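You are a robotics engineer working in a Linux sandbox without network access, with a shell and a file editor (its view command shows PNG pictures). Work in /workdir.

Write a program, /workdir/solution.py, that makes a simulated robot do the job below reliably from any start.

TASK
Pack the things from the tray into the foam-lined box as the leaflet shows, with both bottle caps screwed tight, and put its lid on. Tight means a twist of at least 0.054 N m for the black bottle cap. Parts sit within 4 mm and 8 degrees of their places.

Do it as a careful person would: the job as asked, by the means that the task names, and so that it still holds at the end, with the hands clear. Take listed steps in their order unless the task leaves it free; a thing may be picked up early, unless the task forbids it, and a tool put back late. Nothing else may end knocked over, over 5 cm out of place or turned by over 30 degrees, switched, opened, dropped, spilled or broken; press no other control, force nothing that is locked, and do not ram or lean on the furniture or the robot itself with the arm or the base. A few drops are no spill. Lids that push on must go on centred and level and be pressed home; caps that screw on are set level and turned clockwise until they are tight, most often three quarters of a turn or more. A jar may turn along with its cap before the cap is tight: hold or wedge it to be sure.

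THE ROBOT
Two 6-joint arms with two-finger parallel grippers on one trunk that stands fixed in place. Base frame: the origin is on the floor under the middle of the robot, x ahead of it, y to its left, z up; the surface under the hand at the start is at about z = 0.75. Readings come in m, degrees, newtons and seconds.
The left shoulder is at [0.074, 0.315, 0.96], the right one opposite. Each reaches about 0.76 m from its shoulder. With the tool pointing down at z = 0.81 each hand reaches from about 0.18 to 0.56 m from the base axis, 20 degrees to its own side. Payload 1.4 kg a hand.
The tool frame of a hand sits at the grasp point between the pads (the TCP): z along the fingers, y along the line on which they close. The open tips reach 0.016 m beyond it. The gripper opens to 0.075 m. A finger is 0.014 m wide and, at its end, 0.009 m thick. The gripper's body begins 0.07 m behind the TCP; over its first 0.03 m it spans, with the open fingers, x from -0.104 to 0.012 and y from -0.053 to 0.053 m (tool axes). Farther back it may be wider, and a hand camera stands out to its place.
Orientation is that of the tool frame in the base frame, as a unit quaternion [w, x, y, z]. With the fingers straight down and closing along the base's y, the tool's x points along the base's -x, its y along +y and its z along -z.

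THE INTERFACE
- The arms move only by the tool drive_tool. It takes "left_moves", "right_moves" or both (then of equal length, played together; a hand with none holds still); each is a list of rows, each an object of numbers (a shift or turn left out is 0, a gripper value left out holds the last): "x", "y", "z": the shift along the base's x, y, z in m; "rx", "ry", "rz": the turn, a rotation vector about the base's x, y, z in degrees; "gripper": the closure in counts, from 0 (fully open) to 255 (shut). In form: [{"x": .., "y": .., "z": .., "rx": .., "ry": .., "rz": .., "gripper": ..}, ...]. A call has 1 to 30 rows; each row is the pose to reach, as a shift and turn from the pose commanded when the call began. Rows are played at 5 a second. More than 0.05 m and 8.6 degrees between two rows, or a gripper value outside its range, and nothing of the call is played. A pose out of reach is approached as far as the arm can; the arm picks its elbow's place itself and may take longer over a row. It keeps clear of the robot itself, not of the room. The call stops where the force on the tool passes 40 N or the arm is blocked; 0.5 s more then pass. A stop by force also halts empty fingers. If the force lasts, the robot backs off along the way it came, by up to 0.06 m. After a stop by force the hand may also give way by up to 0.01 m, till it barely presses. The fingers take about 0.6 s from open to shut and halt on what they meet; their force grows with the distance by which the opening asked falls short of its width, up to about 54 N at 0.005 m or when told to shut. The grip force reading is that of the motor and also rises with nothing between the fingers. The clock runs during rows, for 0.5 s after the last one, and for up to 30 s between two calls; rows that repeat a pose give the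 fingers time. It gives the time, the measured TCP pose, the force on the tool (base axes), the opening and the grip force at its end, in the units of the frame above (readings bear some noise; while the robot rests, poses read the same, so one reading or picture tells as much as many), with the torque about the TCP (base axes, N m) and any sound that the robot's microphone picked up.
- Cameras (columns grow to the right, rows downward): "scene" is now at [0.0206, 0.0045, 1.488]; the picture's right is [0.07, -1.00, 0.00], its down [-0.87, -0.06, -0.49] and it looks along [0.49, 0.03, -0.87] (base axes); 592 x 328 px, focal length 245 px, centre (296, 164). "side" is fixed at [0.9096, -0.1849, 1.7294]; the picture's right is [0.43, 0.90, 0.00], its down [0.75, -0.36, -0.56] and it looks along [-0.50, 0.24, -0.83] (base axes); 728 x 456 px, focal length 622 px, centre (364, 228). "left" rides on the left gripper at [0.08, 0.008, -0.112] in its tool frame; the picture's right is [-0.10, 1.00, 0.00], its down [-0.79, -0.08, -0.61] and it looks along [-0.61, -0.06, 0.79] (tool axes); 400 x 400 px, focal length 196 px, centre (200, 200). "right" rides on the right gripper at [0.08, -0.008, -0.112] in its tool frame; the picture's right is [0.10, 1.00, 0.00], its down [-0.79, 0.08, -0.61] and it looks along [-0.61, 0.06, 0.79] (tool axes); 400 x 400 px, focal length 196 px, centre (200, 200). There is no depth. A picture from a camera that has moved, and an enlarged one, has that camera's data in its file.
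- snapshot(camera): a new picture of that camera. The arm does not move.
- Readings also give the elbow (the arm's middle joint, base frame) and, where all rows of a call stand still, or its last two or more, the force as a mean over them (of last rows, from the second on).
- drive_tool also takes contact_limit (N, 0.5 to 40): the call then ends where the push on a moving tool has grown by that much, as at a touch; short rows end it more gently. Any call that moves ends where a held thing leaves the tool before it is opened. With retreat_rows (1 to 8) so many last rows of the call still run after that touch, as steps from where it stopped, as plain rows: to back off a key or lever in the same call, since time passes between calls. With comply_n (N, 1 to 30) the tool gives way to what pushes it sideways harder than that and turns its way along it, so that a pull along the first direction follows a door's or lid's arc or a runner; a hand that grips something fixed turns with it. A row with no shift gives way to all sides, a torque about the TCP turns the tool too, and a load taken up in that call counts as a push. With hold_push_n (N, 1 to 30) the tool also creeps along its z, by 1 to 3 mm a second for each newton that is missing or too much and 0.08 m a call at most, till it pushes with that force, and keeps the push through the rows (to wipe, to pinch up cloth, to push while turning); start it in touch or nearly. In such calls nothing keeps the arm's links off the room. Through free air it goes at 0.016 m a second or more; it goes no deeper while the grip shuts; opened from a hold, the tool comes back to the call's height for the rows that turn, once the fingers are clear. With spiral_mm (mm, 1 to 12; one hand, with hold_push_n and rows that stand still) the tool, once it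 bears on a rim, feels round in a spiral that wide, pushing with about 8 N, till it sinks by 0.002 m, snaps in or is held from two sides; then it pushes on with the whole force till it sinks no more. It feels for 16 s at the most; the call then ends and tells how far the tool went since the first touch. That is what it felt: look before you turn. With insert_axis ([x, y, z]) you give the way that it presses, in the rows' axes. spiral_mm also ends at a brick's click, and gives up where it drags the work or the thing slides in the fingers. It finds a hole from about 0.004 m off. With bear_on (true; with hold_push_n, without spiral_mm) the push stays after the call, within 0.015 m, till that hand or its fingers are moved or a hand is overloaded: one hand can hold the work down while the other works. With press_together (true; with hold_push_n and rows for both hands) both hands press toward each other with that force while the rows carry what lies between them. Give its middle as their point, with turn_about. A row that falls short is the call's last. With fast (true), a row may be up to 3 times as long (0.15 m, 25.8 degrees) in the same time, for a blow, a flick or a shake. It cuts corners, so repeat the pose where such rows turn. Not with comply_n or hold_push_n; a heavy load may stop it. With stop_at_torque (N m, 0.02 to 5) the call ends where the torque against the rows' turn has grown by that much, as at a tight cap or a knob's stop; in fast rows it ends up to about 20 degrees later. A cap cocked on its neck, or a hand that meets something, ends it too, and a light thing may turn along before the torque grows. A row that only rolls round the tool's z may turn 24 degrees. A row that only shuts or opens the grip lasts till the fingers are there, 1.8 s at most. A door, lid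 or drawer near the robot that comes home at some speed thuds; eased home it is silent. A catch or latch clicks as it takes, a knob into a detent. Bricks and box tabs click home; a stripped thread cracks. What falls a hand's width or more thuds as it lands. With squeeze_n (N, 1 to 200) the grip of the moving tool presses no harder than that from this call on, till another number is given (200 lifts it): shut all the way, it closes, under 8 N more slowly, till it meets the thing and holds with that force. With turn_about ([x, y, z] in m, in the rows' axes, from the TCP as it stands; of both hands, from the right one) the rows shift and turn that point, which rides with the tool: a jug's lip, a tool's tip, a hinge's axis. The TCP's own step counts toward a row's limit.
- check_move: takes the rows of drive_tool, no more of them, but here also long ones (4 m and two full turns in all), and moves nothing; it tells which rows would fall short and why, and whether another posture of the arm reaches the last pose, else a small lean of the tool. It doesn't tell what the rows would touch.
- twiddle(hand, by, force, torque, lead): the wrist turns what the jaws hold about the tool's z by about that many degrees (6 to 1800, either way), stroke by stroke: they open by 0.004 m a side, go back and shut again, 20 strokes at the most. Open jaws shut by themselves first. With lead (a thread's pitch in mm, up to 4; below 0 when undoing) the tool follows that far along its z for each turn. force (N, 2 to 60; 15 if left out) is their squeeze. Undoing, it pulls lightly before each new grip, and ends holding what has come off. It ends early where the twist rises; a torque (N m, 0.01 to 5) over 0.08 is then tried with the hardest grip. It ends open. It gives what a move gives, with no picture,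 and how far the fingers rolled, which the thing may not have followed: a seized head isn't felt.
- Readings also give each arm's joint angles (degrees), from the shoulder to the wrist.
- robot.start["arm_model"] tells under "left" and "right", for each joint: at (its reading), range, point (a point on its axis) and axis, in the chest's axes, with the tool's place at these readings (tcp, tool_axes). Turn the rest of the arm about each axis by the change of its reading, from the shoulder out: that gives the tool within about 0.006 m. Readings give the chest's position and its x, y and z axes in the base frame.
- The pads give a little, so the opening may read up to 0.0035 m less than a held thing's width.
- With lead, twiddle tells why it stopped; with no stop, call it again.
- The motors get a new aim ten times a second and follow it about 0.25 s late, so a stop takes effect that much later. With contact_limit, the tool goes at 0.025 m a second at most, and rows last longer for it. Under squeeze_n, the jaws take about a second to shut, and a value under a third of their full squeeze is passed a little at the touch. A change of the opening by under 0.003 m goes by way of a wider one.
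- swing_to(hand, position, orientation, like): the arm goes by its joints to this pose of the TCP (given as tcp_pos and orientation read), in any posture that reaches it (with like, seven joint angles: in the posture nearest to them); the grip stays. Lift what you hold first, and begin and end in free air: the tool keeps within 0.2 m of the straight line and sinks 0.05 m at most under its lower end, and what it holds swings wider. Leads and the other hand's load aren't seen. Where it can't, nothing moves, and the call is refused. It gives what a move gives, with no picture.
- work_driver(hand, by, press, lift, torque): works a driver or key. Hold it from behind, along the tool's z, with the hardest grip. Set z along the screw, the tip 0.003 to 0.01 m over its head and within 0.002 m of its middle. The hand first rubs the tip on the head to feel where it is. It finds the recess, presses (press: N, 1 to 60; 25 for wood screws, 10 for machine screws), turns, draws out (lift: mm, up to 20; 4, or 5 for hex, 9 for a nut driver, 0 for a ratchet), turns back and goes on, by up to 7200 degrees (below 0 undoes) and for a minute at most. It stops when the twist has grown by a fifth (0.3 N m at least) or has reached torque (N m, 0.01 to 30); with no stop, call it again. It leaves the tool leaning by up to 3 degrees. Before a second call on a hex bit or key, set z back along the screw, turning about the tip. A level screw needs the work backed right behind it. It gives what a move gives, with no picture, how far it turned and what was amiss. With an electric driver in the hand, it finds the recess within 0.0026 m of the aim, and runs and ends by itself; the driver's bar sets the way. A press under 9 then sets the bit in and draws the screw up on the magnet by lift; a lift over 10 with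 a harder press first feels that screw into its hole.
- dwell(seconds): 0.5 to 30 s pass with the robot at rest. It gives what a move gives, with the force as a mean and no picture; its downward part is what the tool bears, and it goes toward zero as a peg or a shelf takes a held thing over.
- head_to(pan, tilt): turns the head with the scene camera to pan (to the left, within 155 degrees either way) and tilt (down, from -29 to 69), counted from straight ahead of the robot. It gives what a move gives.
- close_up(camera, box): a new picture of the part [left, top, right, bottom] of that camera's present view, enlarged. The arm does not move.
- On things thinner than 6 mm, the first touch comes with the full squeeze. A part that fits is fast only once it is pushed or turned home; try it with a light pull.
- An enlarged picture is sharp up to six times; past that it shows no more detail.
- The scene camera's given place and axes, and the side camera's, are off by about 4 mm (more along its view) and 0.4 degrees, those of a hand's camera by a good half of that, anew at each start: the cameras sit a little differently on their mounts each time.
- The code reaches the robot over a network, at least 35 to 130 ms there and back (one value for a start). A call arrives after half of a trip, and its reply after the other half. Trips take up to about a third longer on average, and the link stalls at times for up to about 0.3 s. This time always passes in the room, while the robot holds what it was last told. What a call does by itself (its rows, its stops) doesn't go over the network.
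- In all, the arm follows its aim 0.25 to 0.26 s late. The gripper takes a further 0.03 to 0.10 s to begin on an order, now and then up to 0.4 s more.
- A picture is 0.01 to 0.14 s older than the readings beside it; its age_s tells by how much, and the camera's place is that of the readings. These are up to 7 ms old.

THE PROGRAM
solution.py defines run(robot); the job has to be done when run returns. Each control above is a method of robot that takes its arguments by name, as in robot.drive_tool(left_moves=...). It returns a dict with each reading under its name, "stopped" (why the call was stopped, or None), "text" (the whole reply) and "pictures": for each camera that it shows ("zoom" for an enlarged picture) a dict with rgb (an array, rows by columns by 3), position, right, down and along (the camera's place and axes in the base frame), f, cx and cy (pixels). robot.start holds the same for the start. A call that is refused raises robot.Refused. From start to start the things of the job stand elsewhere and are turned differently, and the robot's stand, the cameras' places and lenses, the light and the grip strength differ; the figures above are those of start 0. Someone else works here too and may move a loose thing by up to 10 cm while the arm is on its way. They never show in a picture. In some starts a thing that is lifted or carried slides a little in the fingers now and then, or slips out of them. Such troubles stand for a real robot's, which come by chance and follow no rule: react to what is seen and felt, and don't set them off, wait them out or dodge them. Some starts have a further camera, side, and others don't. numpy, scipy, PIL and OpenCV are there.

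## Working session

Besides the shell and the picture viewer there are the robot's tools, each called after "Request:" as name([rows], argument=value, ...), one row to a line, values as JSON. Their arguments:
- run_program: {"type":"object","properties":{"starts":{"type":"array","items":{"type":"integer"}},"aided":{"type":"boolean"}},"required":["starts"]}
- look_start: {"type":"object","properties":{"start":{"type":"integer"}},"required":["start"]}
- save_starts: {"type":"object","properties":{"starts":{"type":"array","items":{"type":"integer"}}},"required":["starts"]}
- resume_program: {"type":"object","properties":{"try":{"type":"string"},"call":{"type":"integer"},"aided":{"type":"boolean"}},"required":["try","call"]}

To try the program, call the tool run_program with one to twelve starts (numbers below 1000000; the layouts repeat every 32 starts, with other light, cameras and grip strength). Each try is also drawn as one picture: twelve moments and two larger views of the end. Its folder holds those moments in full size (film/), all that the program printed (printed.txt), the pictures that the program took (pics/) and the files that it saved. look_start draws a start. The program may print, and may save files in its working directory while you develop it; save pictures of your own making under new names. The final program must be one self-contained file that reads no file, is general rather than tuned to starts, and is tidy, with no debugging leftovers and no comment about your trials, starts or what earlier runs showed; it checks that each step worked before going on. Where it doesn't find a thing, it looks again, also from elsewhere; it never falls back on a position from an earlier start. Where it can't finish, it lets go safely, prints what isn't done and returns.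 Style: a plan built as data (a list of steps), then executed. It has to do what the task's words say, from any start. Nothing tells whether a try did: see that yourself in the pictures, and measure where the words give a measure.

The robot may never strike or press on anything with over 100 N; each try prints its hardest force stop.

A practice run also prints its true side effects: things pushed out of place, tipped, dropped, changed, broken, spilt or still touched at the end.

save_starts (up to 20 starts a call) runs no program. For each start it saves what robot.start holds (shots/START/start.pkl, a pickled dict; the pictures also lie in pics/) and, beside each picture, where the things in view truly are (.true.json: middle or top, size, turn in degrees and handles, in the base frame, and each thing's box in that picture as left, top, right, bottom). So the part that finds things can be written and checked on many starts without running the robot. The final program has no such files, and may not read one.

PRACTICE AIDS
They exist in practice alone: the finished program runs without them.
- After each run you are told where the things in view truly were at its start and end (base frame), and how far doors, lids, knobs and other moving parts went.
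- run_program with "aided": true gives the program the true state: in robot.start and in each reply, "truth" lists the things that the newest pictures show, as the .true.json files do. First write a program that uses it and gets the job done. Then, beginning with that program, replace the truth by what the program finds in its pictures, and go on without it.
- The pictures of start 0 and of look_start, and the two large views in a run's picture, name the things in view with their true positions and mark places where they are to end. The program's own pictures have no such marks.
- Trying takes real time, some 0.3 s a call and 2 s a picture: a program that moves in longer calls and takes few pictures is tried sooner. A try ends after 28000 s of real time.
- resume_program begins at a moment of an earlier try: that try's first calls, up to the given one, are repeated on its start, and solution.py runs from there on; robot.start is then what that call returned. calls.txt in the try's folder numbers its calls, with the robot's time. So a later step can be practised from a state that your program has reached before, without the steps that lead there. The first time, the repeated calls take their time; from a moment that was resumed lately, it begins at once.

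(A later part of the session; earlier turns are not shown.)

```bash
cd /workdir; cat src/75_work.py
```

```text
# ---------------------------------------------------------------- carrying parts

SQUEEZE, FIRM_SQUEEZE = 30, 50  # N
HEAVY = ('battery', 'adaptor', 'heater', 'lid')
PROBE = 0.014                   # how far a part is sent into its place, to feel whether it enters
LID_PRESS = 0.018               # how far the hand is sent past the lid's seat; the soft arm makes that about 9 N


class Packer(Bench):
    errand = None   # the place that the carried part is meant for, and the room that it is to leave free
    source = None   # its pose when it was taken, and that of the tool

    def seats(self, name):
        """The poses at which a part may be let go in its place, and what each costs."""
        place = PLACES[name]
        if place.kind == 'cap':
            yaws = np.arange(0, 360, 30) * DEG
            return self.box @ shift(place.x, place.y, place.floor) @ turn(Z, yaws), 0 * yaws
        if name == 'lid':
            poses = self.box @ shift(z=place.floor) @ turn(Z, [0, np.pi])
            return poses, 2.0 * (poses[:, :3, X] @ self.lid.pose[:3, X] < 0)
        ways = [(0, 0, 0), (0.007, 0, 0.4)]
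        if abs(place.y) > 0.04:
            ways += [(0.011, np.sign(place.y) * tilt * DEG, 0.5 + 0.15 * tilt) for tilt in (4, 8)]
        poses = [shift(place.x, place.y, place.floor + drop) @ turn(X, tilt) @ turn(Z, yaw)
                 for drop, tilt, _ in ways for yaw in (0, np.pi)]
        return self.box @ np.array(poses), np.repeat([cost for *_, cost in ways], 2)

    def bottle_for(self, cap):
        return self.packed(cap.replace('cap', 'bottle'))

    def rests(self, part, keep_free=()):
        """The free poses on the tray and the lid at which a part may be set down, and what each costs."""
        if part is self.lid:
            return self.lid_place[None], np.zeros(1)
        others = [other.body for other in self.parts if other not in (part, self.lid)]
        others += [(self.box, BOX.solids), (self.lid.pose, LID.solids[1:]), self.leaflet(), *keep_free]
        upright = part.pose[Z, Z] > 0.7
        on_tray = resting_places(part.shape, self.tray @ shift(z=TRAY_FLOOR * MM), (0.157, 0.137), others, upright)
        on_lid = resting_places(part.shape, self.lid.pose @ shift(z=LID_TOP * MM), (0.13, 0.09), others, upright)
        return np.concatenate([on_tray[0], on_lid[0]]), np.r_[on_tray[1], on_lid[1] + 0.8]

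    def plan(self, part, place, keep_free=(), without=()):
        """The next carry of a part toward its place (with none: aside) or, if a hand holds it, the rest of this carry."""
        arms, grasps, obstacles = list(self.arms.values()), grasps_for(part.kind), self.obstacles(part, *without)
        holder = self.holder_of(part)
        if holder:
            grasps = Grasps(np.concatenate([grasps.tools, [inverse(holder.held)]]), np.r_[grasps.widths, holder.opening],
                            np.r_[grasps.costs, 3])
            take = np.full((len(arms), len(grasps.costs)), np.inf)
            take[arms.index(holder), -1] = -3
        else:
            take = np.array([station_costs(arm, part.pose, grasps, obstacles) for arm in arms])
        if place is None:
            ends, leave = [None], np.zeros((1, take.size))
        else:
            ends, prices = self.seats(place)
            leave = np.array([np.concatenate([station_costs(arm, end, grasps, obstacles) + price + 0.8 * self.blind(arm, end, grasps)
                                              for arm in arms]) for end, price in zip(ends, prices)])
        leg = first_leg(arms, grasps, take.ravel(), leave, ends, lambda: self.rests(part, keep_free), obstacles, bool(place))
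        cost = leg.cost if leg else np.inf
        if not holder and part is not self.lid and part.pose[Z, Z] > 0.95 and take.min() > 0.7:
            askew = askew_grasps(part.kind)
            for arm in arms:
                costs = station_costs(arm, part.pose, askew, obstacles) + askew.costs + 2.5 * CARRY_COST + leave.min()
                if costs.min() < cost:
                    cost, best = costs.min(), costs.argmin()
                    leg = Leg(arm, askew.tools[best], askew.widths[best], None, False, cost)
        return leg

    def blind(self, arm, end, grasps):
        """For each grasp, whether a wall of the box would hide the place from the hand's camera."""
        mouth = inverse(self.box) @ shift(z=0.02) @ end
        return hidden((mouth @ grasps.tools @ arm.model.mount)[:, :3, 3], mouth[:3, 3], box_shape().solids[:4], 0)

    def choose(self, places):
        """The next carry for one of the places: its part, its errand and its leg."""
        for place in places:
            options = [(part, (place, ()), self.plan(part, place)) for part in self.loose(PLACES[place].kind)]
            options = [option for option in options if option[2]]
            if options:
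                return min(options, key=lambda option: option[2].cost)
        for place in places:
            for part in self.loose(PLACES[place].kind):
                option = self.clear_way(part, place)
                if option:
                    return option
        raise Trouble(f'no way was found to pack the {places[0]}')

    def clear_way(self, part, place):
        """A carry that takes away one of the loose parts that keep the hand from this one."""
        near = sorted(set(self.loose()) - {part, self.lid}, key=lambda other: gap(other.pose, part.pose)[0])
        for without in [*([other] for other in near[:6]), *itertools.combinations(near[:5], 2), near]:
            leg = self.plan(part, place, (), without)
            if leg is None:
                continue
            hand = [(leg.arm.above(part.pose @ leg.grasp, height), open_hand(leg.width)) for height in (0, 0.03)]
            for other in without:
                if clearance(other.shape.solids, other.pose, hand)[0] < 0.006:
                    aside = self.plan(other, None, hand)
                    if aside:
                        return other, (None, hand), aside
        return None

    def pack(self, *places):
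        """Puts parts into these places, in any order."""
        for _ in range(10 * len(places)):
            waiting = [place for place in places if not self.packed(place)]
            if not waiting:
                return
            arm, leg = self.holder(), None
            if not arm:
                part, self.errand, leg = self.choose(waiting)
                arm = leg.arm
                t = part.pose @ leg.grasp
                LOG(part.kind, self.errand[0], arm.side, 'final' if leg.final else 'askew' if leg.end is None else 'rest', 'cost %.1f slant %.0f tilt %.0f' % (leg.cost, np.arccos(np.clip(-t[2, 2], -1, 1)) / DEG, np.arcsin(t[2, 1]) / DEG), leg.grasp[:3, 3] / MM, leg.grasp[:3, 1])
                self.pick(arm, part, leg)
            self.deliver(arm, leg)
        raise Trouble(f'the {waiting[0]} does not get to its place')

    def deliver(self, arm, leg):
        """Takes the part in a hand to its place or to a resting place."""
        part, arrived = arm.part, False
        for _ in range(5):
            if leg is None or not self.still_fits(arm, leg):
                leg, arrived = self.plan(part, *self.errand) or self.way_back(arm), False
                LOG(' replanned', leg.final, leg.cost)
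            if arrived:
                break
            self.hover(arm, leg.end @ inverse(arm.held))
            part.pose, before = arm.tool @ arm.held, self.box
            view = arm.look(np.vstack([part.corners, leg.end[:3, 3]]), 0.07)
            self.check_hold(arm, view)
            if leg.final:
                self.check_box([view], leg.end, spread(0.5, (4, 4, 2)))
                leg.end = self.box @ inverse(before) @ leg.end
                if part.kind == 'cap':
                    bottle = self.bottle_for(self.errand[0])
                    self.sight(arm, bottle, (0.5, 0.5, 2), (0.8, 0.8, 0.4), 0.02)
                    leg.end[:2, 3] = apply(bottle.pose, (0, 0, bottle.shape.high[Z]))[0, :2]
            else:
                self.check_around(arm)
            arrived = True
        else:
            raise Trouble(f'the {part.kind} keeps moving in the fingers')
        if leg.final:
            self.insert(arm, self.errand[0], inverse(self.box) @ leg.end)
        else:
            self.set_down(arm, leg.end)

    def hold_cost(self, arm, pose, least):
        """What it costs to leave the part in a hand at a pose, as it now sits in the fingers."""
        hold = Grasps(inverse(arm.held)[None], np.array([arm.opening]), np.zeros(1))
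        return station_costs(arm, pose, hold, self.obstacles(), least)[0]

    def still_fits(self, arm, leg):
        return leg.end is not None and (leg.cost == np.inf or self.hold_cost(arm, leg.end, LEAST_ROOM / 3) < np.inf)

    def way_back(self, arm):
        """A leg that takes the part in a hand to where it was taken, or else to any resting place.

        If the hand can set it square on none of these, it goes back as it hangs.
        """
        part, (source, tool) = arm.part, self.source
        poses, prices = self.rests(part)
        ends = poses[np.argsort(reach_costs(arm, poses @ inverse(arm.held)) + prices)[:150]]
        outside = clearance(part.shape.solids, source, [(self.box, BOX.solids)])[0] > 0
        for end in [source, *ends] if outside else ends:
            if arm.shyness(end @ inverse(arm.held)) < 1 and self.hold_cost(arm, end, LEAST_ROOM / 3) < np.inf:
                return Leg(arm, inverse(arm.held), arm.opening, end, False, 0)
        sunk = np.ptp(apply(np.array([source, tool @ arm.held]), part.shape.corners)[..., Z].min(1))
        return Leg(arm, inverse(arm.held), arm.opening, shift(z=sunk) @ tool @ arm.held, False, np.inf)

    def hover(self, arm, tool, opening=None):
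        with arm.trying(tool):
            self.call(arm).travel(arm.above(tool, LIFT), self.surroundings(), opening)
            if not arm.settle(arm.above(tool, LIFT), 0.004):
                raise Trouble(f'the {arm.side} hand does not get where it is sent')

    def reach_round(self, arm, part, grasp, width):
        """Brings the open fingers round a part, looking at it on the way down."""
        self.hover(arm, part.pose @ grasp, width + 2 * FINGER_GAP)
        self.sight(arm, part, (0.3, 0.3, 3), (4, 4, 1), 0.02)
        self.check_around(arm)
        arm.column(part.pose @ grasp, 0.03)
        arm.settle(arm.above(part.pose @ grasp, 0.03), 0.002)
        self.sight(arm, part, (0.3, 0.3, 1), (1, 1, 0.7))
        tool = part.pose @ grasp
        arm.column(tool, 0, 0.01, gain=0)
        LOG(' down', D(tool, arm.tool), arm.force)
        if arm.tool[Z, 3] > tool[Z, 3] + 0.007 or not arm.settle(tool, 0.0015):
            arm.mishaps.append(tool)
            raise Trouble(f'the fingers did not get round the {part.kind}')

    def pick(self, arm, part, leg):
        self.reach_round(arm, part, leg.grasp, leg.width)
        found = fit(part.shape, part.pose, [arm.look(part.corners)], part.doubt(0.3, 0.5), self.blockers(part))
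        LOG(' last sight', round(found.support, 2), found.count, D(part.pose, found.pose))
        part.pose, tool = found.pose if found.support > 0.4 else part.pose, arm.tool
        arm.grip(0, FIRM_SQUEEZE if part.kind in HEAVY else SQUEEZE)
        LOG(' grip', arm.opening, leg.width, D(tool, arm.tool), arm.force)
        if arm.empty:
            arm.mishaps.append(tool)
            raise Lost(f'the fingers missed the {part.kind}')
        shares = (1, 0.7, 0.4, 0) if leg.end is None else (1,)
        arm.taken = [squared(inverse(tool) @ part.pose, part.kind, share) for share in shares]
        arm.part, arm.held, self.source = part, arm.taken[0], (part.pose, tool)
        arm.rise()
        self.look_at_hold(arm)
        LOG(' opening', arm.opening)

    def check_hold(self, arm, view):
        """Brings up to date how a part sits in the fingers. The more it has moved, the clearer that has to show."""
        part, walls, pads = arm.part, [(self.box, box_shape().solids[:4])], shift(*PADS)
        if arm.empty:
            raise Lost(f'the {part.kind} has slipped out of the fingers')

        def best(holds, turns, shifts):
            fits = [fit(part.shape, arm.tool @ held, [view], lever(inverse(held) @ pads) @ spread(turns, shifts), walls)
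                    for held in holds]
            return max(fits, key=lambda one: one.support * one.count / (one.count + 20))

        if len(arm.taken) > 1:
            arm.taken = [inverse(arm.tool) @ best(arm.taken, 3, 2).pose]
        found, down = best(arm.taken, 0.8, 0.7), unit(arm.tool[Z, :3] * [-1, 0, -1])
        swung = [pads @ turn(Y, angle * DEG) @ inverse(pads) @ shift(*down * way) @ arm.taken[0]
                 for way in (0, 0.012, 0.024) for angle in range(-60, 61, 20)]
        for holds, below, gain in ((arm.taken, 1, 0.1), (swung, 0.7, 0.15)):
            if found.support < below:
                moved = best(holds, (1, 6.5, 1), (4.5, 0.7, 4.5))
                LOG(' hold', round(found.support, 2), round(moved.support, 2), found.count, D(arm.taken[0], inverse(arm.tool) @ found.pose), D(arm.taken[0], inverse(arm.tool) @ moved.pose), len(holds))
                if moved.support > found.support + (0.25 if part.kind == 'cap' else gain):
                    found, arm.taken = moved, [inverse(arm.tool) @ moved.pose]
        SHOW(view, part.shape, found.pose)
        part.pose, arm.held = found.pose, inverse(arm.tool) @ found.pose

    def look_at_hold(self, arm):
        self.check_hold(arm, arm.look(apply(arm.tool @ arm.held, arm.part.shape.corners), 0.03))

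    def enter(self, arm, mouth, probe):
        """Gets the part in a hand some way past the mouth of its place; gives the tool's pose at that mouth."""
        if not arm.ease(self.box @ mouth @ inverse(arm.held), 0.028, 0.018):
            raise Trouble(f'something is in the way of the {arm.part.kind}')
        view, before = self.look_at_mouth(arm, mouth), arm.held
        self.check_hold(arm, view)
        if np.greater(gap(before, arm.held), (0.014, 9 * DEG)).any():
            raise Trouble(f'the {arm.part.kind} has moved in the fingers')
        self.check_box([view], self.box @ mouth, spread(0.3, 1.5))
        tool = self.box @ mouth @ inverse(arm.held)
        arm.ease(tool, 0.012, 0.008, 0.004)
        LOG(' at', D(self.box @ mouth, arm.tool @ arm.held))
        for hop in range(10):
            arm.column(tool, -probe, 0.005, gain=0)
            LOG(' in', D(self.box @ mouth, arm.tool @ arm.held), arm.force)
            if arm.tool[Z, 3] < tool[Z, 3] - 0.6 * probe:
                return tool
            aside = 0.3 * MM * max(hop - 1, 0) * np.array([np.cos(2.4 * hop), np.sin(2.4 * hop)])
            blocked, tool = tool, self.corrected(arm, tool, shift(*aside) @ mouth)
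            arm.column(blocked, 0.016, gain=0)
            arm.column(tool, 0.006, 0.004, gain=0)
        raise Trouble(f'the {arm.part.kind} does not go into its place')

    def insert(self, arm, name, seat):
        """Lowers the part in a hand into its place, to a pose in the box's frame, and lets it go."""
        part, place = arm.part, PLACES[name]
        depth = place.mouth - seat[Z, 3]
        with arm.trying(self.box @ seat @ inverse(arm.held)):
            tool = self.enter(arm, shift(z=depth) @ seat, min(depth, PROBE))
        if part is self.lid:
            arm.column(tool, -depth - LID_PRESS, 0.004, gain=0)
            LOG(' pressed', D(self.box @ seat, arm.tool @ arm.held), arm.force, TEXT(arm.text))
        if depth > PROBE:
            arm.column(tool, -depth, 0.004, gain=0)
            LOG(' down to', D(self.box @ seat, arm.tool @ arm.held), arm.force)
        part.pose = arm.tool @ arm.held
        self.release(arm)
        view = arm.look(part.corners, 0.03)
        self.check_box([view], part.pose, spread(0.4, (2.5, 2.5, 1.5)))
        self.check_seat(arm, part, name, standing(*seat[:2, 3], place.floor, yaw_of(seat)), [view])

    def look_at_mouth(self, arm, mouth):
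        part = arm.part
        part.pose = arm.tool @ arm.held
        return arm.look(np.vstack([part.corners, apply(self.box @ mouth, part.shape.corners[::2])]), 0.03)

    def corrected(self, arm, tool, mouth):
        """A better aim for a hand whose part has come to rest on the rim of its place.

        That the part touches the rim tells its distance from the camera, so one picture shows how far off it is.
        """
        part, view = arm.part, self.look_at_mouth(arm, mouth)
        if arm.empty:
            raise Lost(f'the {part.kind} has slipped out of the fingers')
        box = self.fit_box([view], self.box @ mouth, spread(0.5, (2, 2, 3)))
        resting = shift(z=(box @ mouth - part.pose)[Z, 3]) @ part.pose
        found = fit(part.shape, resting, [view], spread(25 * np.linalg.norm(part.shape.size), (2.5, 2.5, 0.5)),
                    [(box, box_shape().solids[:4])])
        SHOW(view, part.shape, found.pose)
        LOG(' rests', round(found.support, 2), found.count, D(box @ mouth, found.pose), D(resting, found.pose))
        arm.held = inverse(arm.tool) @ found.pose
        arm.taken, miss = [arm.held], to_step(inverse(box @ mouth) @ found.pose)
        tool = self.box @ mouth @ to_pose(-miss * [0.6, 0.6, 0.6, 0.85, 0.85, 0]) @ inverse(self.box @ mouth) @ tool
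        return shift(z=(self.box @ mouth - tool @ arm.held)[Z, 3]) @ tool

    def seat_fit(self, part, place, home, views):
        """How a part shows in its place: at home or, if the views clearly say so, caught on the way there."""
        depth, blockers = place.mouth - place.floor, self.blockers(part)
        tilts = np.minimum(0.6 * depth / part.shape.size[[Y, X]] / DEG, (4, 8))
        seated = fit(part.shape, home, views, spread(1.5, (1, 1, 2)), blockers)
        stuck = max((fit(part.shape, shift(z=share * depth) @ home, views, spread((*tilts, 2), (2.5, 2, 0.2 * depth / MM)), blockers)
                     for share in (0.4, 0.9)), key=lambda one: one.support)
        found = stuck if stuck.support > seated.support + 0.07 else seated
        LOG(' seated', part.kind, round(seated.support, 2), round(stuck.support, 2), seated.count, D(home, seated.pose), D(home, stuck.pose))
        SHOW(views[0], part.shape, found.pose)
        high = (apply(found.pose, part.shape.corners) - apply(home, part.shape.corners))[:, Z].max()
        return found, found.support > 0.45 and high < (0.003 if part is self.lid else 0.005)

    def check_seat(self, arm, part, name, home, views):
        """Counts a part as packed if it has settled at a pose in the box's frame; in doubt it looks from all sides."""
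        place, home = PLACES[name], self.box @ home
        found, sits = self.seat_fit(part, place, home, views)
        if not sits:
            part.pose, part.place = shift(z=(place.mouth - place.floor) / 2) @ home, None
            views = self.study(arm, part)
            for view in views:
                view.pose = self.box @ inverse(self.fit_box([view], home, spread(0.4, 2))) @ view.pose
            found, sits = self.seat_fit(part, place, home, views)
        if not sits:
            part.pose = found.pose
            if found.support < 0.45:
                self.forget(part)
            raise Trouble(f'the {part.kind} is not in its place')
        part.pose, part.place = home, name

    def release(self, arm):
        arm.grip(arm.opening + 2 * FINGER_GAP + 1 * MM)
        arm.part = None
        arm.rise()

    def set_down(self, arm, pose):
        """Lets the part in a hand go where it comes to rest, at a pose or a little above it."""
        part, tool = arm.part, pose @ inverse(arm.held)
        if arm.ease(tool, 0.028, 0.016, 0.008):
            arm.column(tool, -0.005, 0.004, gain=0)
        LOG(' set down', D(pose, arm.tool @ arm.held), arm.force)
        if arm.tool[Z, 3] > tool[Z, 3] + 0.04:
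            arm.mishaps.append(tool)
            raise Trouble(f'something is in the way of the {part.kind}')
        part.pose = pose
        self.release(arm)
        self.sight(arm, part, (0.3, 0.3, 3), (3, 3, 1), 0.02)
```

```bash
cd /workdir; cat src/80_run.py; cat harness.py; cat build.py
```

```text
# ---------------------------------------------------------------- caps, lid and recovery

PITCH = 0.0025
CAP_Z, TIGHT_CAP_Z = 0.066, 0.062   # of a cap's foot in the box's frame, when it is set on and when it is tight
LEAST_TURN = 240 * DEG
CAP_SQUEEZE = 12        # N
TWIST = 0.07            # N m at which a stroke ends; the job asks for 0.054
CAP_WIDTH = 0.019       # leaves the open fingers a little less than the usual gap
STROKE_STEP = 6 * DEG


class Job(Packer):
    def stroke_for(self, cap):
        """The arm that can turn a cap farthest at one go, and its grasps along that stroke, clockwise."""
        yaws = -np.arange(0, 2 * np.pi, STROKE_STEP)
        pose = self.box @ shift(*(inverse(self.box) @ cap.pose)[:2, 3], TIGHT_CAP_Z)
        obstacles = self.obstacles(self.bottle_for(cap.place), *self.caps())
        strokes = []
        for arm, slant in itertools.product(self.arms.values(), np.array([0, 15, 30, -15, 45]) * DEG):
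            tools = turn(Z, yaws) @ shift(z=0.0105) @ turn(Y, slant) @ shift(z=0.016) @ POINT_DOWN
            costs = station_costs(arm, pose, Grasps(tools, np.full(len(yaws), CAP_WIDTH), 0 * yaws), obstacles, 0.003)
            good = np.tile(np.isfinite(costs) & (arm.model.leeway(pose @ tools) > 5 * DEG), 2)
            for first in range(len(yaws)):
                length = np.argmin(good[first:])
                strokes.append((min(length * STROKE_STEP, 150 * DEG) - 2 * abs(slant) + 0.001 * length, length, arm,
                                np.roll(tools, -first, 0)[:length]))
        _, length, arm, tools = max(strokes, key=lambda stroke: stroke[0] - 9 * (stroke[1] < 7))
        if length < 7:
            raise Trouble('no hand can turn the cap')
        return arm, inverse(cap.pose) @ shift(z=cap.pose[Z, 3] - pose[Z, 3]) @ pose @ tools

    def caps(self):
        return [part for part in self.parts if part.kind == 'cap' and part.place]

    def twist(self, arm, cap, stroke, squeeze, **options):
        """Grips a cap, turns it along a stroke and goes back open; gives the clockwise angle and why it ended."""
        arm.settle(cap.pose @ stroke[0], 0.001)
        arm.grip(0, squeeze)
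        if abs(arm.opening - cap.shape.size[X]) > 0.005:
            arm.grip(CAP_WIDTH + 2 * FINGER_GAP)
            cap.place = None
            self.forget(cap)
            raise Lost('the cap is not on its bottle')
        start, angles = arm.tool, -np.unwrap(yaw_of(stroke @ inverse(stroke[0])))
        path = arm.model.joints(shift(z=-0.0015 - PITCH * angles / (2 * np.pi)) @ cap.pose @ stroke)
        stopped = arm.drive(subdivide([arm.joints, *path[1:], path[-1]]), gain=0, **options)
        reached = np.linalg.norm(path - arm.joints, axis=1).argmin()
        LOG(' twist', round(angles[reached] / DEG), (stopped or '')[:45], D(start, arm.tool), arm.torque, arm.force, arm.opening, [t for t in TEXT(arm.text) if 'stopped' not in t])
        if stopped:
            centre = shift(*cap.pose[:3, 3])
            eased = centre @ turn(Z, 4 * DEG) @ inverse(centre) @ arm.tool
            arm.drive(subdivide([arm.joints, arm.model.joints(eased)]), gain=0)
        arm.grip(CAP_WIDTH + 2 * FINGER_GAP)
        cap.turned += angles[reached]
        cap.pose[Z, 3] = self.box[Z, 3] + max(CAP_Z - PITCH * max(cap.turned, 0) / (2 * np.pi), TIGHT_CAP_Z)
        arm.drive(subdivide([arm.joints, *arm.model.joints(cap.pose @ stroke[reached::-1])]))
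        return angles[reached], stopped

    def screw_on(self, name):
        """Sets a cap on its bottle and turns it until two strokes in a row end at the twist that makes it tight.

        The light grip slips before the thread can be harmed. A cap that jams early is undone, to be set on anew.
        """
        self.pack(name)
        cap, stalls = self.packed(name), 0
        arm, stroke = self.stroke_for(cap)
        LOG('screw', arm.side, len(stroke) * STROKE_STEP / DEG, np.arccos(-stroke[0][2, 2].clip(-1, 1)) / DEG)
        self.reach_round(arm, cap, stroke[0], CAP_WIDTH)
        for _ in range(4 + int(8 * np.pi / (len(stroke) * STROKE_STEP))):
            angle, stopped = self.twist(arm, cap, stroke, CAP_SQUEEZE + max(cap.turned - 4 * np.pi, 0), stop_at_torque=TWIST)
            if stopped and 'torque' not in stopped:
                raise Trouble(f'the hand was stopped at the cap: {stopped}')
            stalls = 0 if not stopped else stalls + 1 if angle < 40 * DEG else 1
            if stalls == 2:
                break
        jammed = stalls < 2 or cap.turned < LEAST_TURN
        if jammed or not self.sits_down(arm, cap):
            self.unscrew(arm, cap, stroke)
            raise Trouble(f'the {name} did not get tight')

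    def sits_down(self, arm, cap):
        """Whether a cap shows level, and as far down on its bottle as a tight one."""
        arm.rise()
        view = arm.look(cap.corners, 0.06)
        self.check_box([view], cap.pose, spread((0.3, 0.3, 3), (3, 3, 1)))
        found = fit(cap.shape, cap.pose, [view], spread(2, (0.7, 0.7, 3)), self.blockers(cap))
        LOG(' screwed', round(cap.turned / DEG), round(found.support, 2), D(cap.pose, found.pose), (inverse(self.box) @ found.pose)[:3, 3] / MM)
        SHOW(view, cap.shape, found.pose)
        return found.support > 0.45 and found.pose[Z, 3] < self.box[Z, 3] + CAP_Z - 0.0005 and found.pose[Z, Z] > np.cos(6 * DEG)

    def unscrew(self, arm, cap, stroke):
        self.reach_round(arm, cap, stroke[-1], CAP_WIDTH)
        cap.turned = min(cap.turned, 4 * np.pi)
        for _ in range(2 + int(cap.turned / (len(stroke) * STROKE_STEP))):
            self.twist(arm, cap, stroke[::-1], 2 * CAP_SQUEEZE)
        cap.place, cap.turned = None, 0

    def inspect(self):
        """Makes sure, before the lid hides them, where the box is and that the parts are still in their places."""
        arm, parts = self.arms['right'], [part for part in self.parts if part.place]
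        views = self.tour(arm, np.array([apply(part.pose, part.shape.middle)[0] for part in parts]), 4)
        self.check_box(views, self.box, spread((0.1, 0.1, 1), (4, 4, 1)))
        for part in parts:
            found = refine(part.shape, part.pose, views, spread(2, 1.5), 2 * MM, self.blockers(part))
            LOG(' inspect', part.place, round(found.support, 2), found.count, D(part.pose, found.pose))
            if found.count > 60 and found.support < 0.65 and part.kind != 'cap' and 'bottle' not in part.kind:
                self.check_seat(arm, part, part.place, inverse(self.box) @ part.pose, views)

    def close(self):
        self.pack(*POCKETS)
        if not self.holder():
            self.inspect()
        self.pack('lid')

    def uncover(self):
        """Takes a lid that is not home from the box back to the table."""
        self.errand, leg = (None, ()), self.plan(self.lid, None)
        if leg is None:
            raise Trouble('no hand can take the lid')
        self.pick(leg.arm, self.lid, leg)
        self.deliver(leg.arm, leg)

    def clear_hands(self):
        """Gives up a part that has slipped out, and takes the hands up from between things."""
        for arm in self.arms.values():
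            if arm.part and arm.empty:
                self.forget(arm.part)
                arm.grip(2 * FINGER_GAP)
                arm.part = None
            if arm.room(arm.tool, self.surroundings())[0] < 0.005:
                arm.rise()

    def put_back(self):
        """Sets down what a hand still holds."""
        if arm := self.holder():
            self.look_at_hold(arm)
            end = self.way_back(arm).end
            self.hover(arm, end @ inverse(arm.held))
            self.set_down(arm, end)

    def recover(self):
        """Finds out anew where things are, after a trouble."""
        self.clear_hands()
        if not self.surveys:
            return
        if not self.holder_of(self.lid):
            self.put_back()
        if self.loose('lid') and self.lid.pose[Z, 3] > TABLE_Z + 0.04:
            self.uncover()
        moved = self.follow_box()
        if self.loose('lid'):
            self.find_lid()
        if self.missing() or not moved and set(self.loose()) - {self.lid}:
            self.survey()


# ---------------------------------------------------------------- the plan

TRIES = 8
PLAN = [  # what each step is for, its method and the arguments
    ('find the box and calibrate the arms', Job.prepare, ()),
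    ('find the lid', Job.find_lid, ()),
    ('find the parts', Job.survey, ()),
    ('pack the bottles', Job.pack, ('teal bottle', 'brown bottle')),
    ("screw on the teal bottle's cap", Job.screw_on, ('teal cap',)),
    ("screw on the brown bottle's cap", Job.screw_on, ('brown cap',)),
    ('pack the soap and the batteries', Job.pack, ('soap', 'left battery', 'right battery')),
    ('pack the plugs', Job.pack, ('charger', 'adaptor', 'heater')),
    ('pack the reels', Job.pack, ('red reel', 'white reel')),
    ('pack the tubes', Job.pack, ('green tube', 'white tube')),
    ('pack the cartons', Job.pack, ('thread', 'plasters', 'cotton buds')),
    ('check the box and put the lid on', Job.close, ()),
    ('take the hands away', Job.park, ())]


def attempt(job, title, *actions):
    """Carries out some actions; tells whether they worked."""
    try:
        for action in actions:
            action()
    except (Trouble, job.robot.Refused, ValueError) as trouble:
        print(f'Trouble in "{title}": {trouble}')
        LOG('TROUBLE', title, repr(trouble), WHERE(trouble))
        return False
    return True


def run(robot):
    job = Job(robot)
    for number, (title, method, arguments) in enumerate(PLAN):
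        step = partial(method, job, *arguments)
        if not (attempt(job, title, step) or any(attempt(job, title, job.recover, step) for _ in range(TRIES))):
            for action in (job.clear_hands, job.put_back, job.park):
                attempt(job, 'let go', action)
            print('Not done:', '; '.join(title for title, *_ in PLAN[number:]))
            return
    print('The box is packed and closed.')


import sys,pickle,time,traceback,os
sys.path.insert(0,'/workdir')
os.environ.setdefault('OMP_NUM_THREADS','1');os.environ.setdefault('OPENBLAS_NUM_THREADS','1')
import numpy as np,cv2
cv2.setNumThreads(1)
import kit
from kit import *
np.set_printoptions(precision=3,suppress=True,linewidth=220)
class Rec:
    """Wraps the robot; appends every call and reply to rec.pkl (pictures stay in pics/)."""
    def __init__(s,robot):
        s._r=robot;s.start=robot.start;s.Refused=robot.Refused;s.n=0;s.t=0;s.last=robot.start
        with open('rec.pkl','wb') as f: pickle.dump((0,'start',{},strip(robot.start)),f)
    def __getattr__(s,name):
        if name.startswith('_'): raise AttributeError(name)
        def call(**k):
            r=getattr(s._r,name)(**k);s.n+=1;s.t=r.get('t',s.t);s.last=r
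            with open('rec.pkl','ab') as f: pickle.dump((s.n,name,k,strip(r)),f)
            return r
        return call
def strip(r):
    r=dict(r)
    if r.get('pictures'): r['pictures']={c:{k:v for k,v in p.items() if k!='rgb'} for c,p in r['pictures'].items()}
    return r
def setup(robot):
    R=Rec(robot);open('log.txt','w').close();open('views.pkl','wb').close()
    def LOG(*w):
        with open('log.txt','a') as f: print('[%d %.0fs %.0fc]'%(R.n,R.t,time.process_time()),*w,file=f)
    kit.LOG=LOG
    look=kit.Arm.look
    def logged(s,*a,**k):
        v=look(s,*a,**k);v.n=R.n
        with open('views.pkl','ab') as f: pickle.dump(dict(n=R.n,side=s.side,tag=getattr(R,'__dict__').get('tag'),pose=v.pose,tool=s.tool,opening=s.opening,joints=s.joints,f=v.focal,c=v.centre),f)
        return v
    kit.Arm.look=logged
    return R,LOG
def save(job,name):
    r=job.robot;job.robot=None
    for a in job.arms.values(): a.robot=None
    pickle.dump(job,open(name,'wb'))
    job.robot=r
    for a in job.arms.values(): a.robot=r
def SHOW(view,shape,pose):
    with open('fits.pkl','ab') as f: pickle.dump((getattr(view,'n',0),next((k for k,s in SHAPES.items() if s is shape),'box'),pose),f)
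kit.SHOW=SHOW
KIND={'brown bath':'brown bottle','teal mouth':'teal bottle','blue trave':'battery','pink soap ':'soap','black trav':'adaptor','white mat ':'heater','orange cub':'charger','white cabl':'white reel','red cable ':'red reel','white show':'white tube','green hand':'green tube','yellow pla':'plasters','purple cot':'cotton buds','beige thre':'thread'}
def truthparts(T):
    out=[]
    for t in T:
        k=KIND.get(t['name'][:10])
        if k is None: continue
        p=standing(*t['centre'][:2],t['foot_top_z'][0],t['yaw']*DEG)
        out.append(Part(k,p@postures(SHAPES[k])[1] if t['tilt']>45 else p))
    return out
def load(name,R):
    job=pickle.load(open(name,'rb'));job.robot=R
    for a in job.arms.values(): a.robot=R
    return job
def full(robot,resume=None,first=0):
    R,LOG=setup(robot);attempt=kit.attempt;count=[first]
    def logged(job,title,*actions):
        R.tag=title[:14];LOG('==',title,len(actions))
        try: ok=attempt(job,title,*actions)
        except Exception:
            LOG('CRASH',traceback.format_exc()[-900:]);raise
        if ok and title!='let go':
            count[0]+=1;save(job,f'job{count[0]}.pkl');LOG('saved',count[0])
        return ok
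    kit.attempt=logged
    if resume:
        job=load(resume,R);kit.Job=lambda robot:job;kit.PLAN=kit.PLAN[first:]
    kit.run(R)
import glob
open('/workdir/kit.py','w').write(''.join(open(f).read() for f in sorted(glob.glob('/workdir/src/*.py'))).rstrip()+'\n')
```

```bash
cd /workdir; cat src/60_plan.py
```

```text
# ---------------------------------------------------------------- grasps and ways from place to place

LIFT = 0.09         # how far a hand goes straight up from a grasp, and comes straight down
FINGER_GAP = 0.004  # between each open finger and the part
LEAST_ROOM = 0.002  # between the hand and anything else
CARRY_COST = 2.0
HOLDS = {  # the width, depth and height of what the fingers may close on, in mm, if not the whole part
    'teal bottle': (24, 24, 52), 'brown bottle': (24, 24, 52), 'charger': (27, 27, 40), 'heater': (50, 27, 53),
    'adaptor': (60, 30, 46), 'red reel': (38, 18, 54), 'white reel': (38, 18, 54), 'green tube': (99, 18, 54),
    'white tube': (99, 18, 54), 'lid': (44, 14, 18)}
LOW_STYLES = {'cap': [(0, 0, 1.5, 0), (0, 0, -1.5, 0.5)], 'lid': [(0, 0, 5, 0), (0, 0, 2, 0.3)]}


@dataclass
class Grasps:
    tools: np.ndarray   # poses of the tool in the part's frame
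    widths: np.ndarray
    costs: np.ndarray


@cache
def grasps_for(kind):
    """Ways to hold a part: across each of its axes, from all round, deep or shallow, in the middle or near a corner."""
    shape = SHAPES[kind]
    size = np.array(HOLDS[kind]) * MM if kind in HOLDS else shape.size
    middle, half, rows = np.array([0, 0, size[Z] / 2]), np.minimum(size, shape.size) / 2, []
    if kind == 'lid':
        middle[Z] = shape.size[Z] - half[Z]
    for axis, sign, angle in itertools.product((X, Y, Z), (-1, 1), np.arange(-165, 181, 15) * DEG):
        if size[axis] > 0.067 or (axis == Z and kind in HOLDS):
            continue
        across = sign * np.eye(3)[axis]
        along = to_pose(np.r_[across * angle, 0, 0, 0])[:3, :3] @ ([0, 0, -1] if axis != Z else [0, -1, 0])
        tool = np.eye(4)
        tool[:3, :3] = np.c_[np.cross(across, along), across, along]
        side = -np.sign(along.round(3))
        main = side * (abs(along) > abs(along).max() - 1e-3) * ([1, 1, 1] if abs(along[Z]) < 0.1 else [0, 0, 1])
        top = side * [0, 0, 1] if abs(along[Z]) > 0.1 else main
        styles = [(top, 16, 10, 0), (top, 16, 6, 0.05), (top, 14, 3, 0.2), (side, 14, 7, 0.3), (side, 8, 3, 1.0)]
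        for toward, inset, depth, cost in LOW_STYLES.get(kind, styles):
            point = middle + toward * np.maximum(half - inset * MM, 0)
            pose = shift(*(point + along * (depth - 16) * MM)) @ tool
            rows.append((pose, size[axis], cost + (0 if axis == Y else 0.25) + (point[X] / 0.022) ** 2))
    if kind == 'cap':
        rows = [(turn(Z, yaw) @ pose, width, cost) for pose, width, cost in rows for yaw in np.arange(0, 180, 15) * DEG
                if abs(pose[Y, Y]) > 0.9 and pose[Z, Z] < -0.4]
    tools, widths, costs = map(np.array, zip(*rows))
    _, first = np.unique(tools.reshape(-1, 16).round(4), axis=0, return_index=True)
    hand, body = (hand_solids(24), shape.solids[:1]) if kind == 'lid' else (hand_solids(40)[8:], shape.solids)
    first = first[clearance(hand, tools[first], [(np.eye(4), body)]) > 3 * MM]
    return Grasps(tools[first], widths[first], costs[first])


@cache
def askew_grasps(kind):
    """Grasps for an upright part that is too far off for a square one: the fingers meet its faces at an angle."""
    square, shape = grasps_for(kind), SHAPES[kind]
    keep = (square.tools[:, 2, 2] < -0.4) & (abs(square.tools[:, 2, 1]) < 0.1) & (square.widths < 0.04)
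    bases, rows = square.tools[keep], []
    size = np.minimum(np.array(HOLDS.get(kind, (999,) * 3)) * MM, shape.size)
    grid = np.meshgrid(*(np.linspace(-side / 2, side / 2, int(side / 0.004) + 2) for side in size))
    body = np.stack(grid, -1).reshape(-1, 3) + [0, 0, size[Z] / 2]
    for twist, tilt in itertools.product((-30, -15, 0, 15, 30), (-40, -30, -20, -10, 0, 10, 20, 30, 40)):
        angle = np.hypot(twist, tilt)
        if not 0 < angle < 43:
            continue
        level = shift(*bases[:, :3, 3].T) @ turn(Z, np.arctan2(-bases[:, 0, 1], bases[:, 1, 1]))
        tools = level @ turn(Z, twist * DEG) @ turn(X, tilt * DEG) @ inverse(level) @ bases
        tools = tools @ shift(z=square.widths[keep] / 2 * np.tan(abs(tilt) * DEG))
        x, y, z = np.moveaxis(apply(inverse(tools), body), -1, 0)
        between = (x < 0.009) & (x > np.where(z > 0.005, -0.008, -0.05)) & (z < 0.017)
        low, high = np.where(between, y, 1).min(1), np.where(between, y, -1).max(1)
        good = (0.01 < high - low) & (high - low < WIDEST - 0.012)
        rows.append((tools[good] @ shift(y=(low + high)[good] / 2), np.ceil((high - low)[good] / 0.004 + 0.5) * 0.004,
                     square.costs[keep][good] + (angle / 25) ** 2))
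    return Grasps(*map(np.concatenate, zip(*rows)))


def open_hand(width):
    return hand_solids(round(min(width + 2 * FINGER_GAP, WIDEST) / MM), round(FINGER_GAP / MM) + 1)


def reach_costs(arm, tools):
    """What it costs to work at these tool poses, by their slant and reach alone; infinite where it can't be done."""
    slant = np.arccos(np.clip(-tools[..., 2, 2], -1, 1))
    camera_up = tools[..., 2, 0] > 0
    costs = np.full(slant.shape, np.inf)
    upright = (abs(tools[..., 2, 1]) < 0.72) & (slant < np.where(camera_up, 46, 76) * DEG)
    leeway = np.minimum(arm.model.leeway(tools[upright]), arm.model.leeway(shift(z=0.03) @ tools[upright]))
    strain = 3 * np.maximum(1 - leeway / (10 * DEG), 0) ** 2 + (slant[upright] / (50 * DEG)) ** 2 * (1 + camera_up[upright])
    costs[upright] = np.where(leeway > 1.5 * DEG, 0.5 * strain, np.inf)
    return costs


def station_costs(arm, pose, grasps, obstacles, least=LEAST_ROOM):
    """What it costs to take a part from a pose, or leave it there, with each grasp."""
    tools = pose @ grasps.tools
    costs = reach_costs(arm, tools)
    for width in np.unique(grasps.widths):
        index = np.flatnonzero(np.isfinite(costs) & (grasps.widths == width))
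        room = np.full(len(index), 0.009)
        for height in (0, 0.012, 0.028, 0.05, LIFT):
            left = room > least
            if left.any():
                raised = arm.above(tools[index[left]], height)
                room[left] = np.minimum(room[left], clearance(open_hand(width), raised, obstacles, 0.009))
                room[left] *= arm.model.leeway(raised) > 1 * DEG
        costs[index] += np.where(room > least, 2.5 * (1 - room / 0.009) ** 2, np.inf)
    return costs + arm.shyness(tools)


@dataclass
class Leg:
    """One carry: an arm takes a part by a grasp and leaves it at its place or, if not final, at a resting place."""
    arm: Arm
    grasp: np.ndarray
    width: float
    end: np.ndarray
    final: bool
    cost: float


def first_leg(arms, grasps, take, leave, ends, rests, obstacles, direct):
    """The first carry of the cheapest chain of carries that ends at one of the ends.

    Take and leave (for each end) are the costs for each arm and grasp. The resting places come as poses and costs,
    and are checked for room only once a chain uses them.
    """
    carry = CARRY_COST + np.tile(grasps.costs, len(arms))
    if not np.isfinite(take).any() or not np.isfinite(leave).any():
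        return None
    stops, checked = np.full((1, len(carry)), np.inf), set()
    if not direct or (take + carry + leave.min(0)).min() > 2.1 * CARRY_COST:
        poses, prices = rests()
        stops = np.concatenate([reach_costs(arm, poses[:, None] @ grasps.tools) for arm in arms], 1)
        stops = np.vstack([stops + prices[:, None] / 2, np.full(len(carry), np.inf)]).astype(np.float32)
    for _ in range(250):
        levels = [carry + leave.min(0)]  # what is still to pay with a part in hand and so many stops ahead
        totals = [take + levels[0] + (0 if direct else np.inf)]
        while len(levels) < 4 and np.min(totals) > 1.1 * CARRY_COST * (len(levels) + 1):
            levels.append(carry + (stops + (stops + levels[-1]).min(1)[:, None]).min(0))
            totals.append(take + levels[-1])
        count, first = np.unravel_index(np.argmin(totals), np.shape(totals))
        if not np.isfinite(totals[count][first]):
            return None
        chain, held = [], first
        for level in levels[:count][::-1]:
            chain.append(int((stops[:, held] + (stops + level).min(1)).argmin()))
            held = (stops[chain[-1]] + level).argmin()
        if checked.issuperset(chain):
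            arm, index = divmod(first, len(grasps.tools))
            end = poses[chain[0]] if chain else ends[leave[:, first].argmin()]
            return Leg(arms[arm], grasps.tools[index], grasps.widths[index], end, not chain, totals[count][first])
        for k in set(chain) - checked:
            stops[k] = np.concatenate([station_costs(arm, poses[k], grasps, obstacles) for arm in arms]) + prices[k] / 2
            checked.add(k)
    return None


def postures(shape):
    """The ways in which a part can rest on a flat surface, upright first."""
    result = []
    for tip in (np.eye(4), turn(X, np.pi / 2), turn(Y, np.pi / 2)):
        corners = np.vstack([apply(tip, solid.corners) - [0, 0, solid.radius] for solid in shape.solids])
        result.append(shift(*-apply(tip, shape.middle)[0, :2], -corners[:, 2].min()) @ tip)
    return result


def resting_places(shape, surface, half, obstacles, upright):
    """Free poses on a level surface of the given half sizes, and what each costs for being near other things."""
    xs, ys = (axis.ravel() for axis in np.meshgrid(*(np.linspace(0.012 - side, side - 0.012, 21) for side in half)))
    places = surface @ shift(xs, ys)
    free = clearance([drum(2, 9, 60)], places, obstacles, 0.07)
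    kept = []
    for i in np.argsort(-free.round(3) - 0.1 * np.hypot(xs, ys), kind='stable'):
        if free[i] > 0.02 and all(np.hypot(xs[i] - xs[k], ys[i] - ys[k]) > 0.03 for k in kept):
            kept.append(i)
    poses = np.concatenate([(places[kept][:, None] @ turn(Z, np.arange(0, 360 if k else 180, 15) * DEG) @ posture)
                            .reshape(-1, 4, 4) for k, posture in enumerate(postures(shape)[:1 if upright else 3])])
    room = clearance([block(*shape.size[:2] / MM, 0, shape.size[Z] / MM)], poses, obstacles, 0.04)
    good = (abs(apply(inverse(surface) @ poses, shape.corners)[..., :2]) < half).all((1, 2)) & (room > 0.012)
    return poses[good], 1.5 * (1 - room[good] / 0.04) ** 2


def squared(held, kind, part):
    """How a part sits in the tool's frame once the fingers have centred it and turned it some of the way square."""
    axis = abs(held[Y, :3]).argmax()
    across = unit(held[:3, :2] @ held[Y, :2]) if kind == 'cap' and axis != Z else held[:3, axis] * np.sign(held[Y, axis])
    offset = across * (across @ (apply(held, SHAPES[kind].middle)[0] - PADS))
    twist = unit(np.cross(across, [0, 1, 0])) * np.arccos(min(across[Y], 1))
    return shift(*PADS) @ to_pose(np.r_[twist * part, 0, 0, 0]) @ shift(*-PADS - offset) @ held
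```

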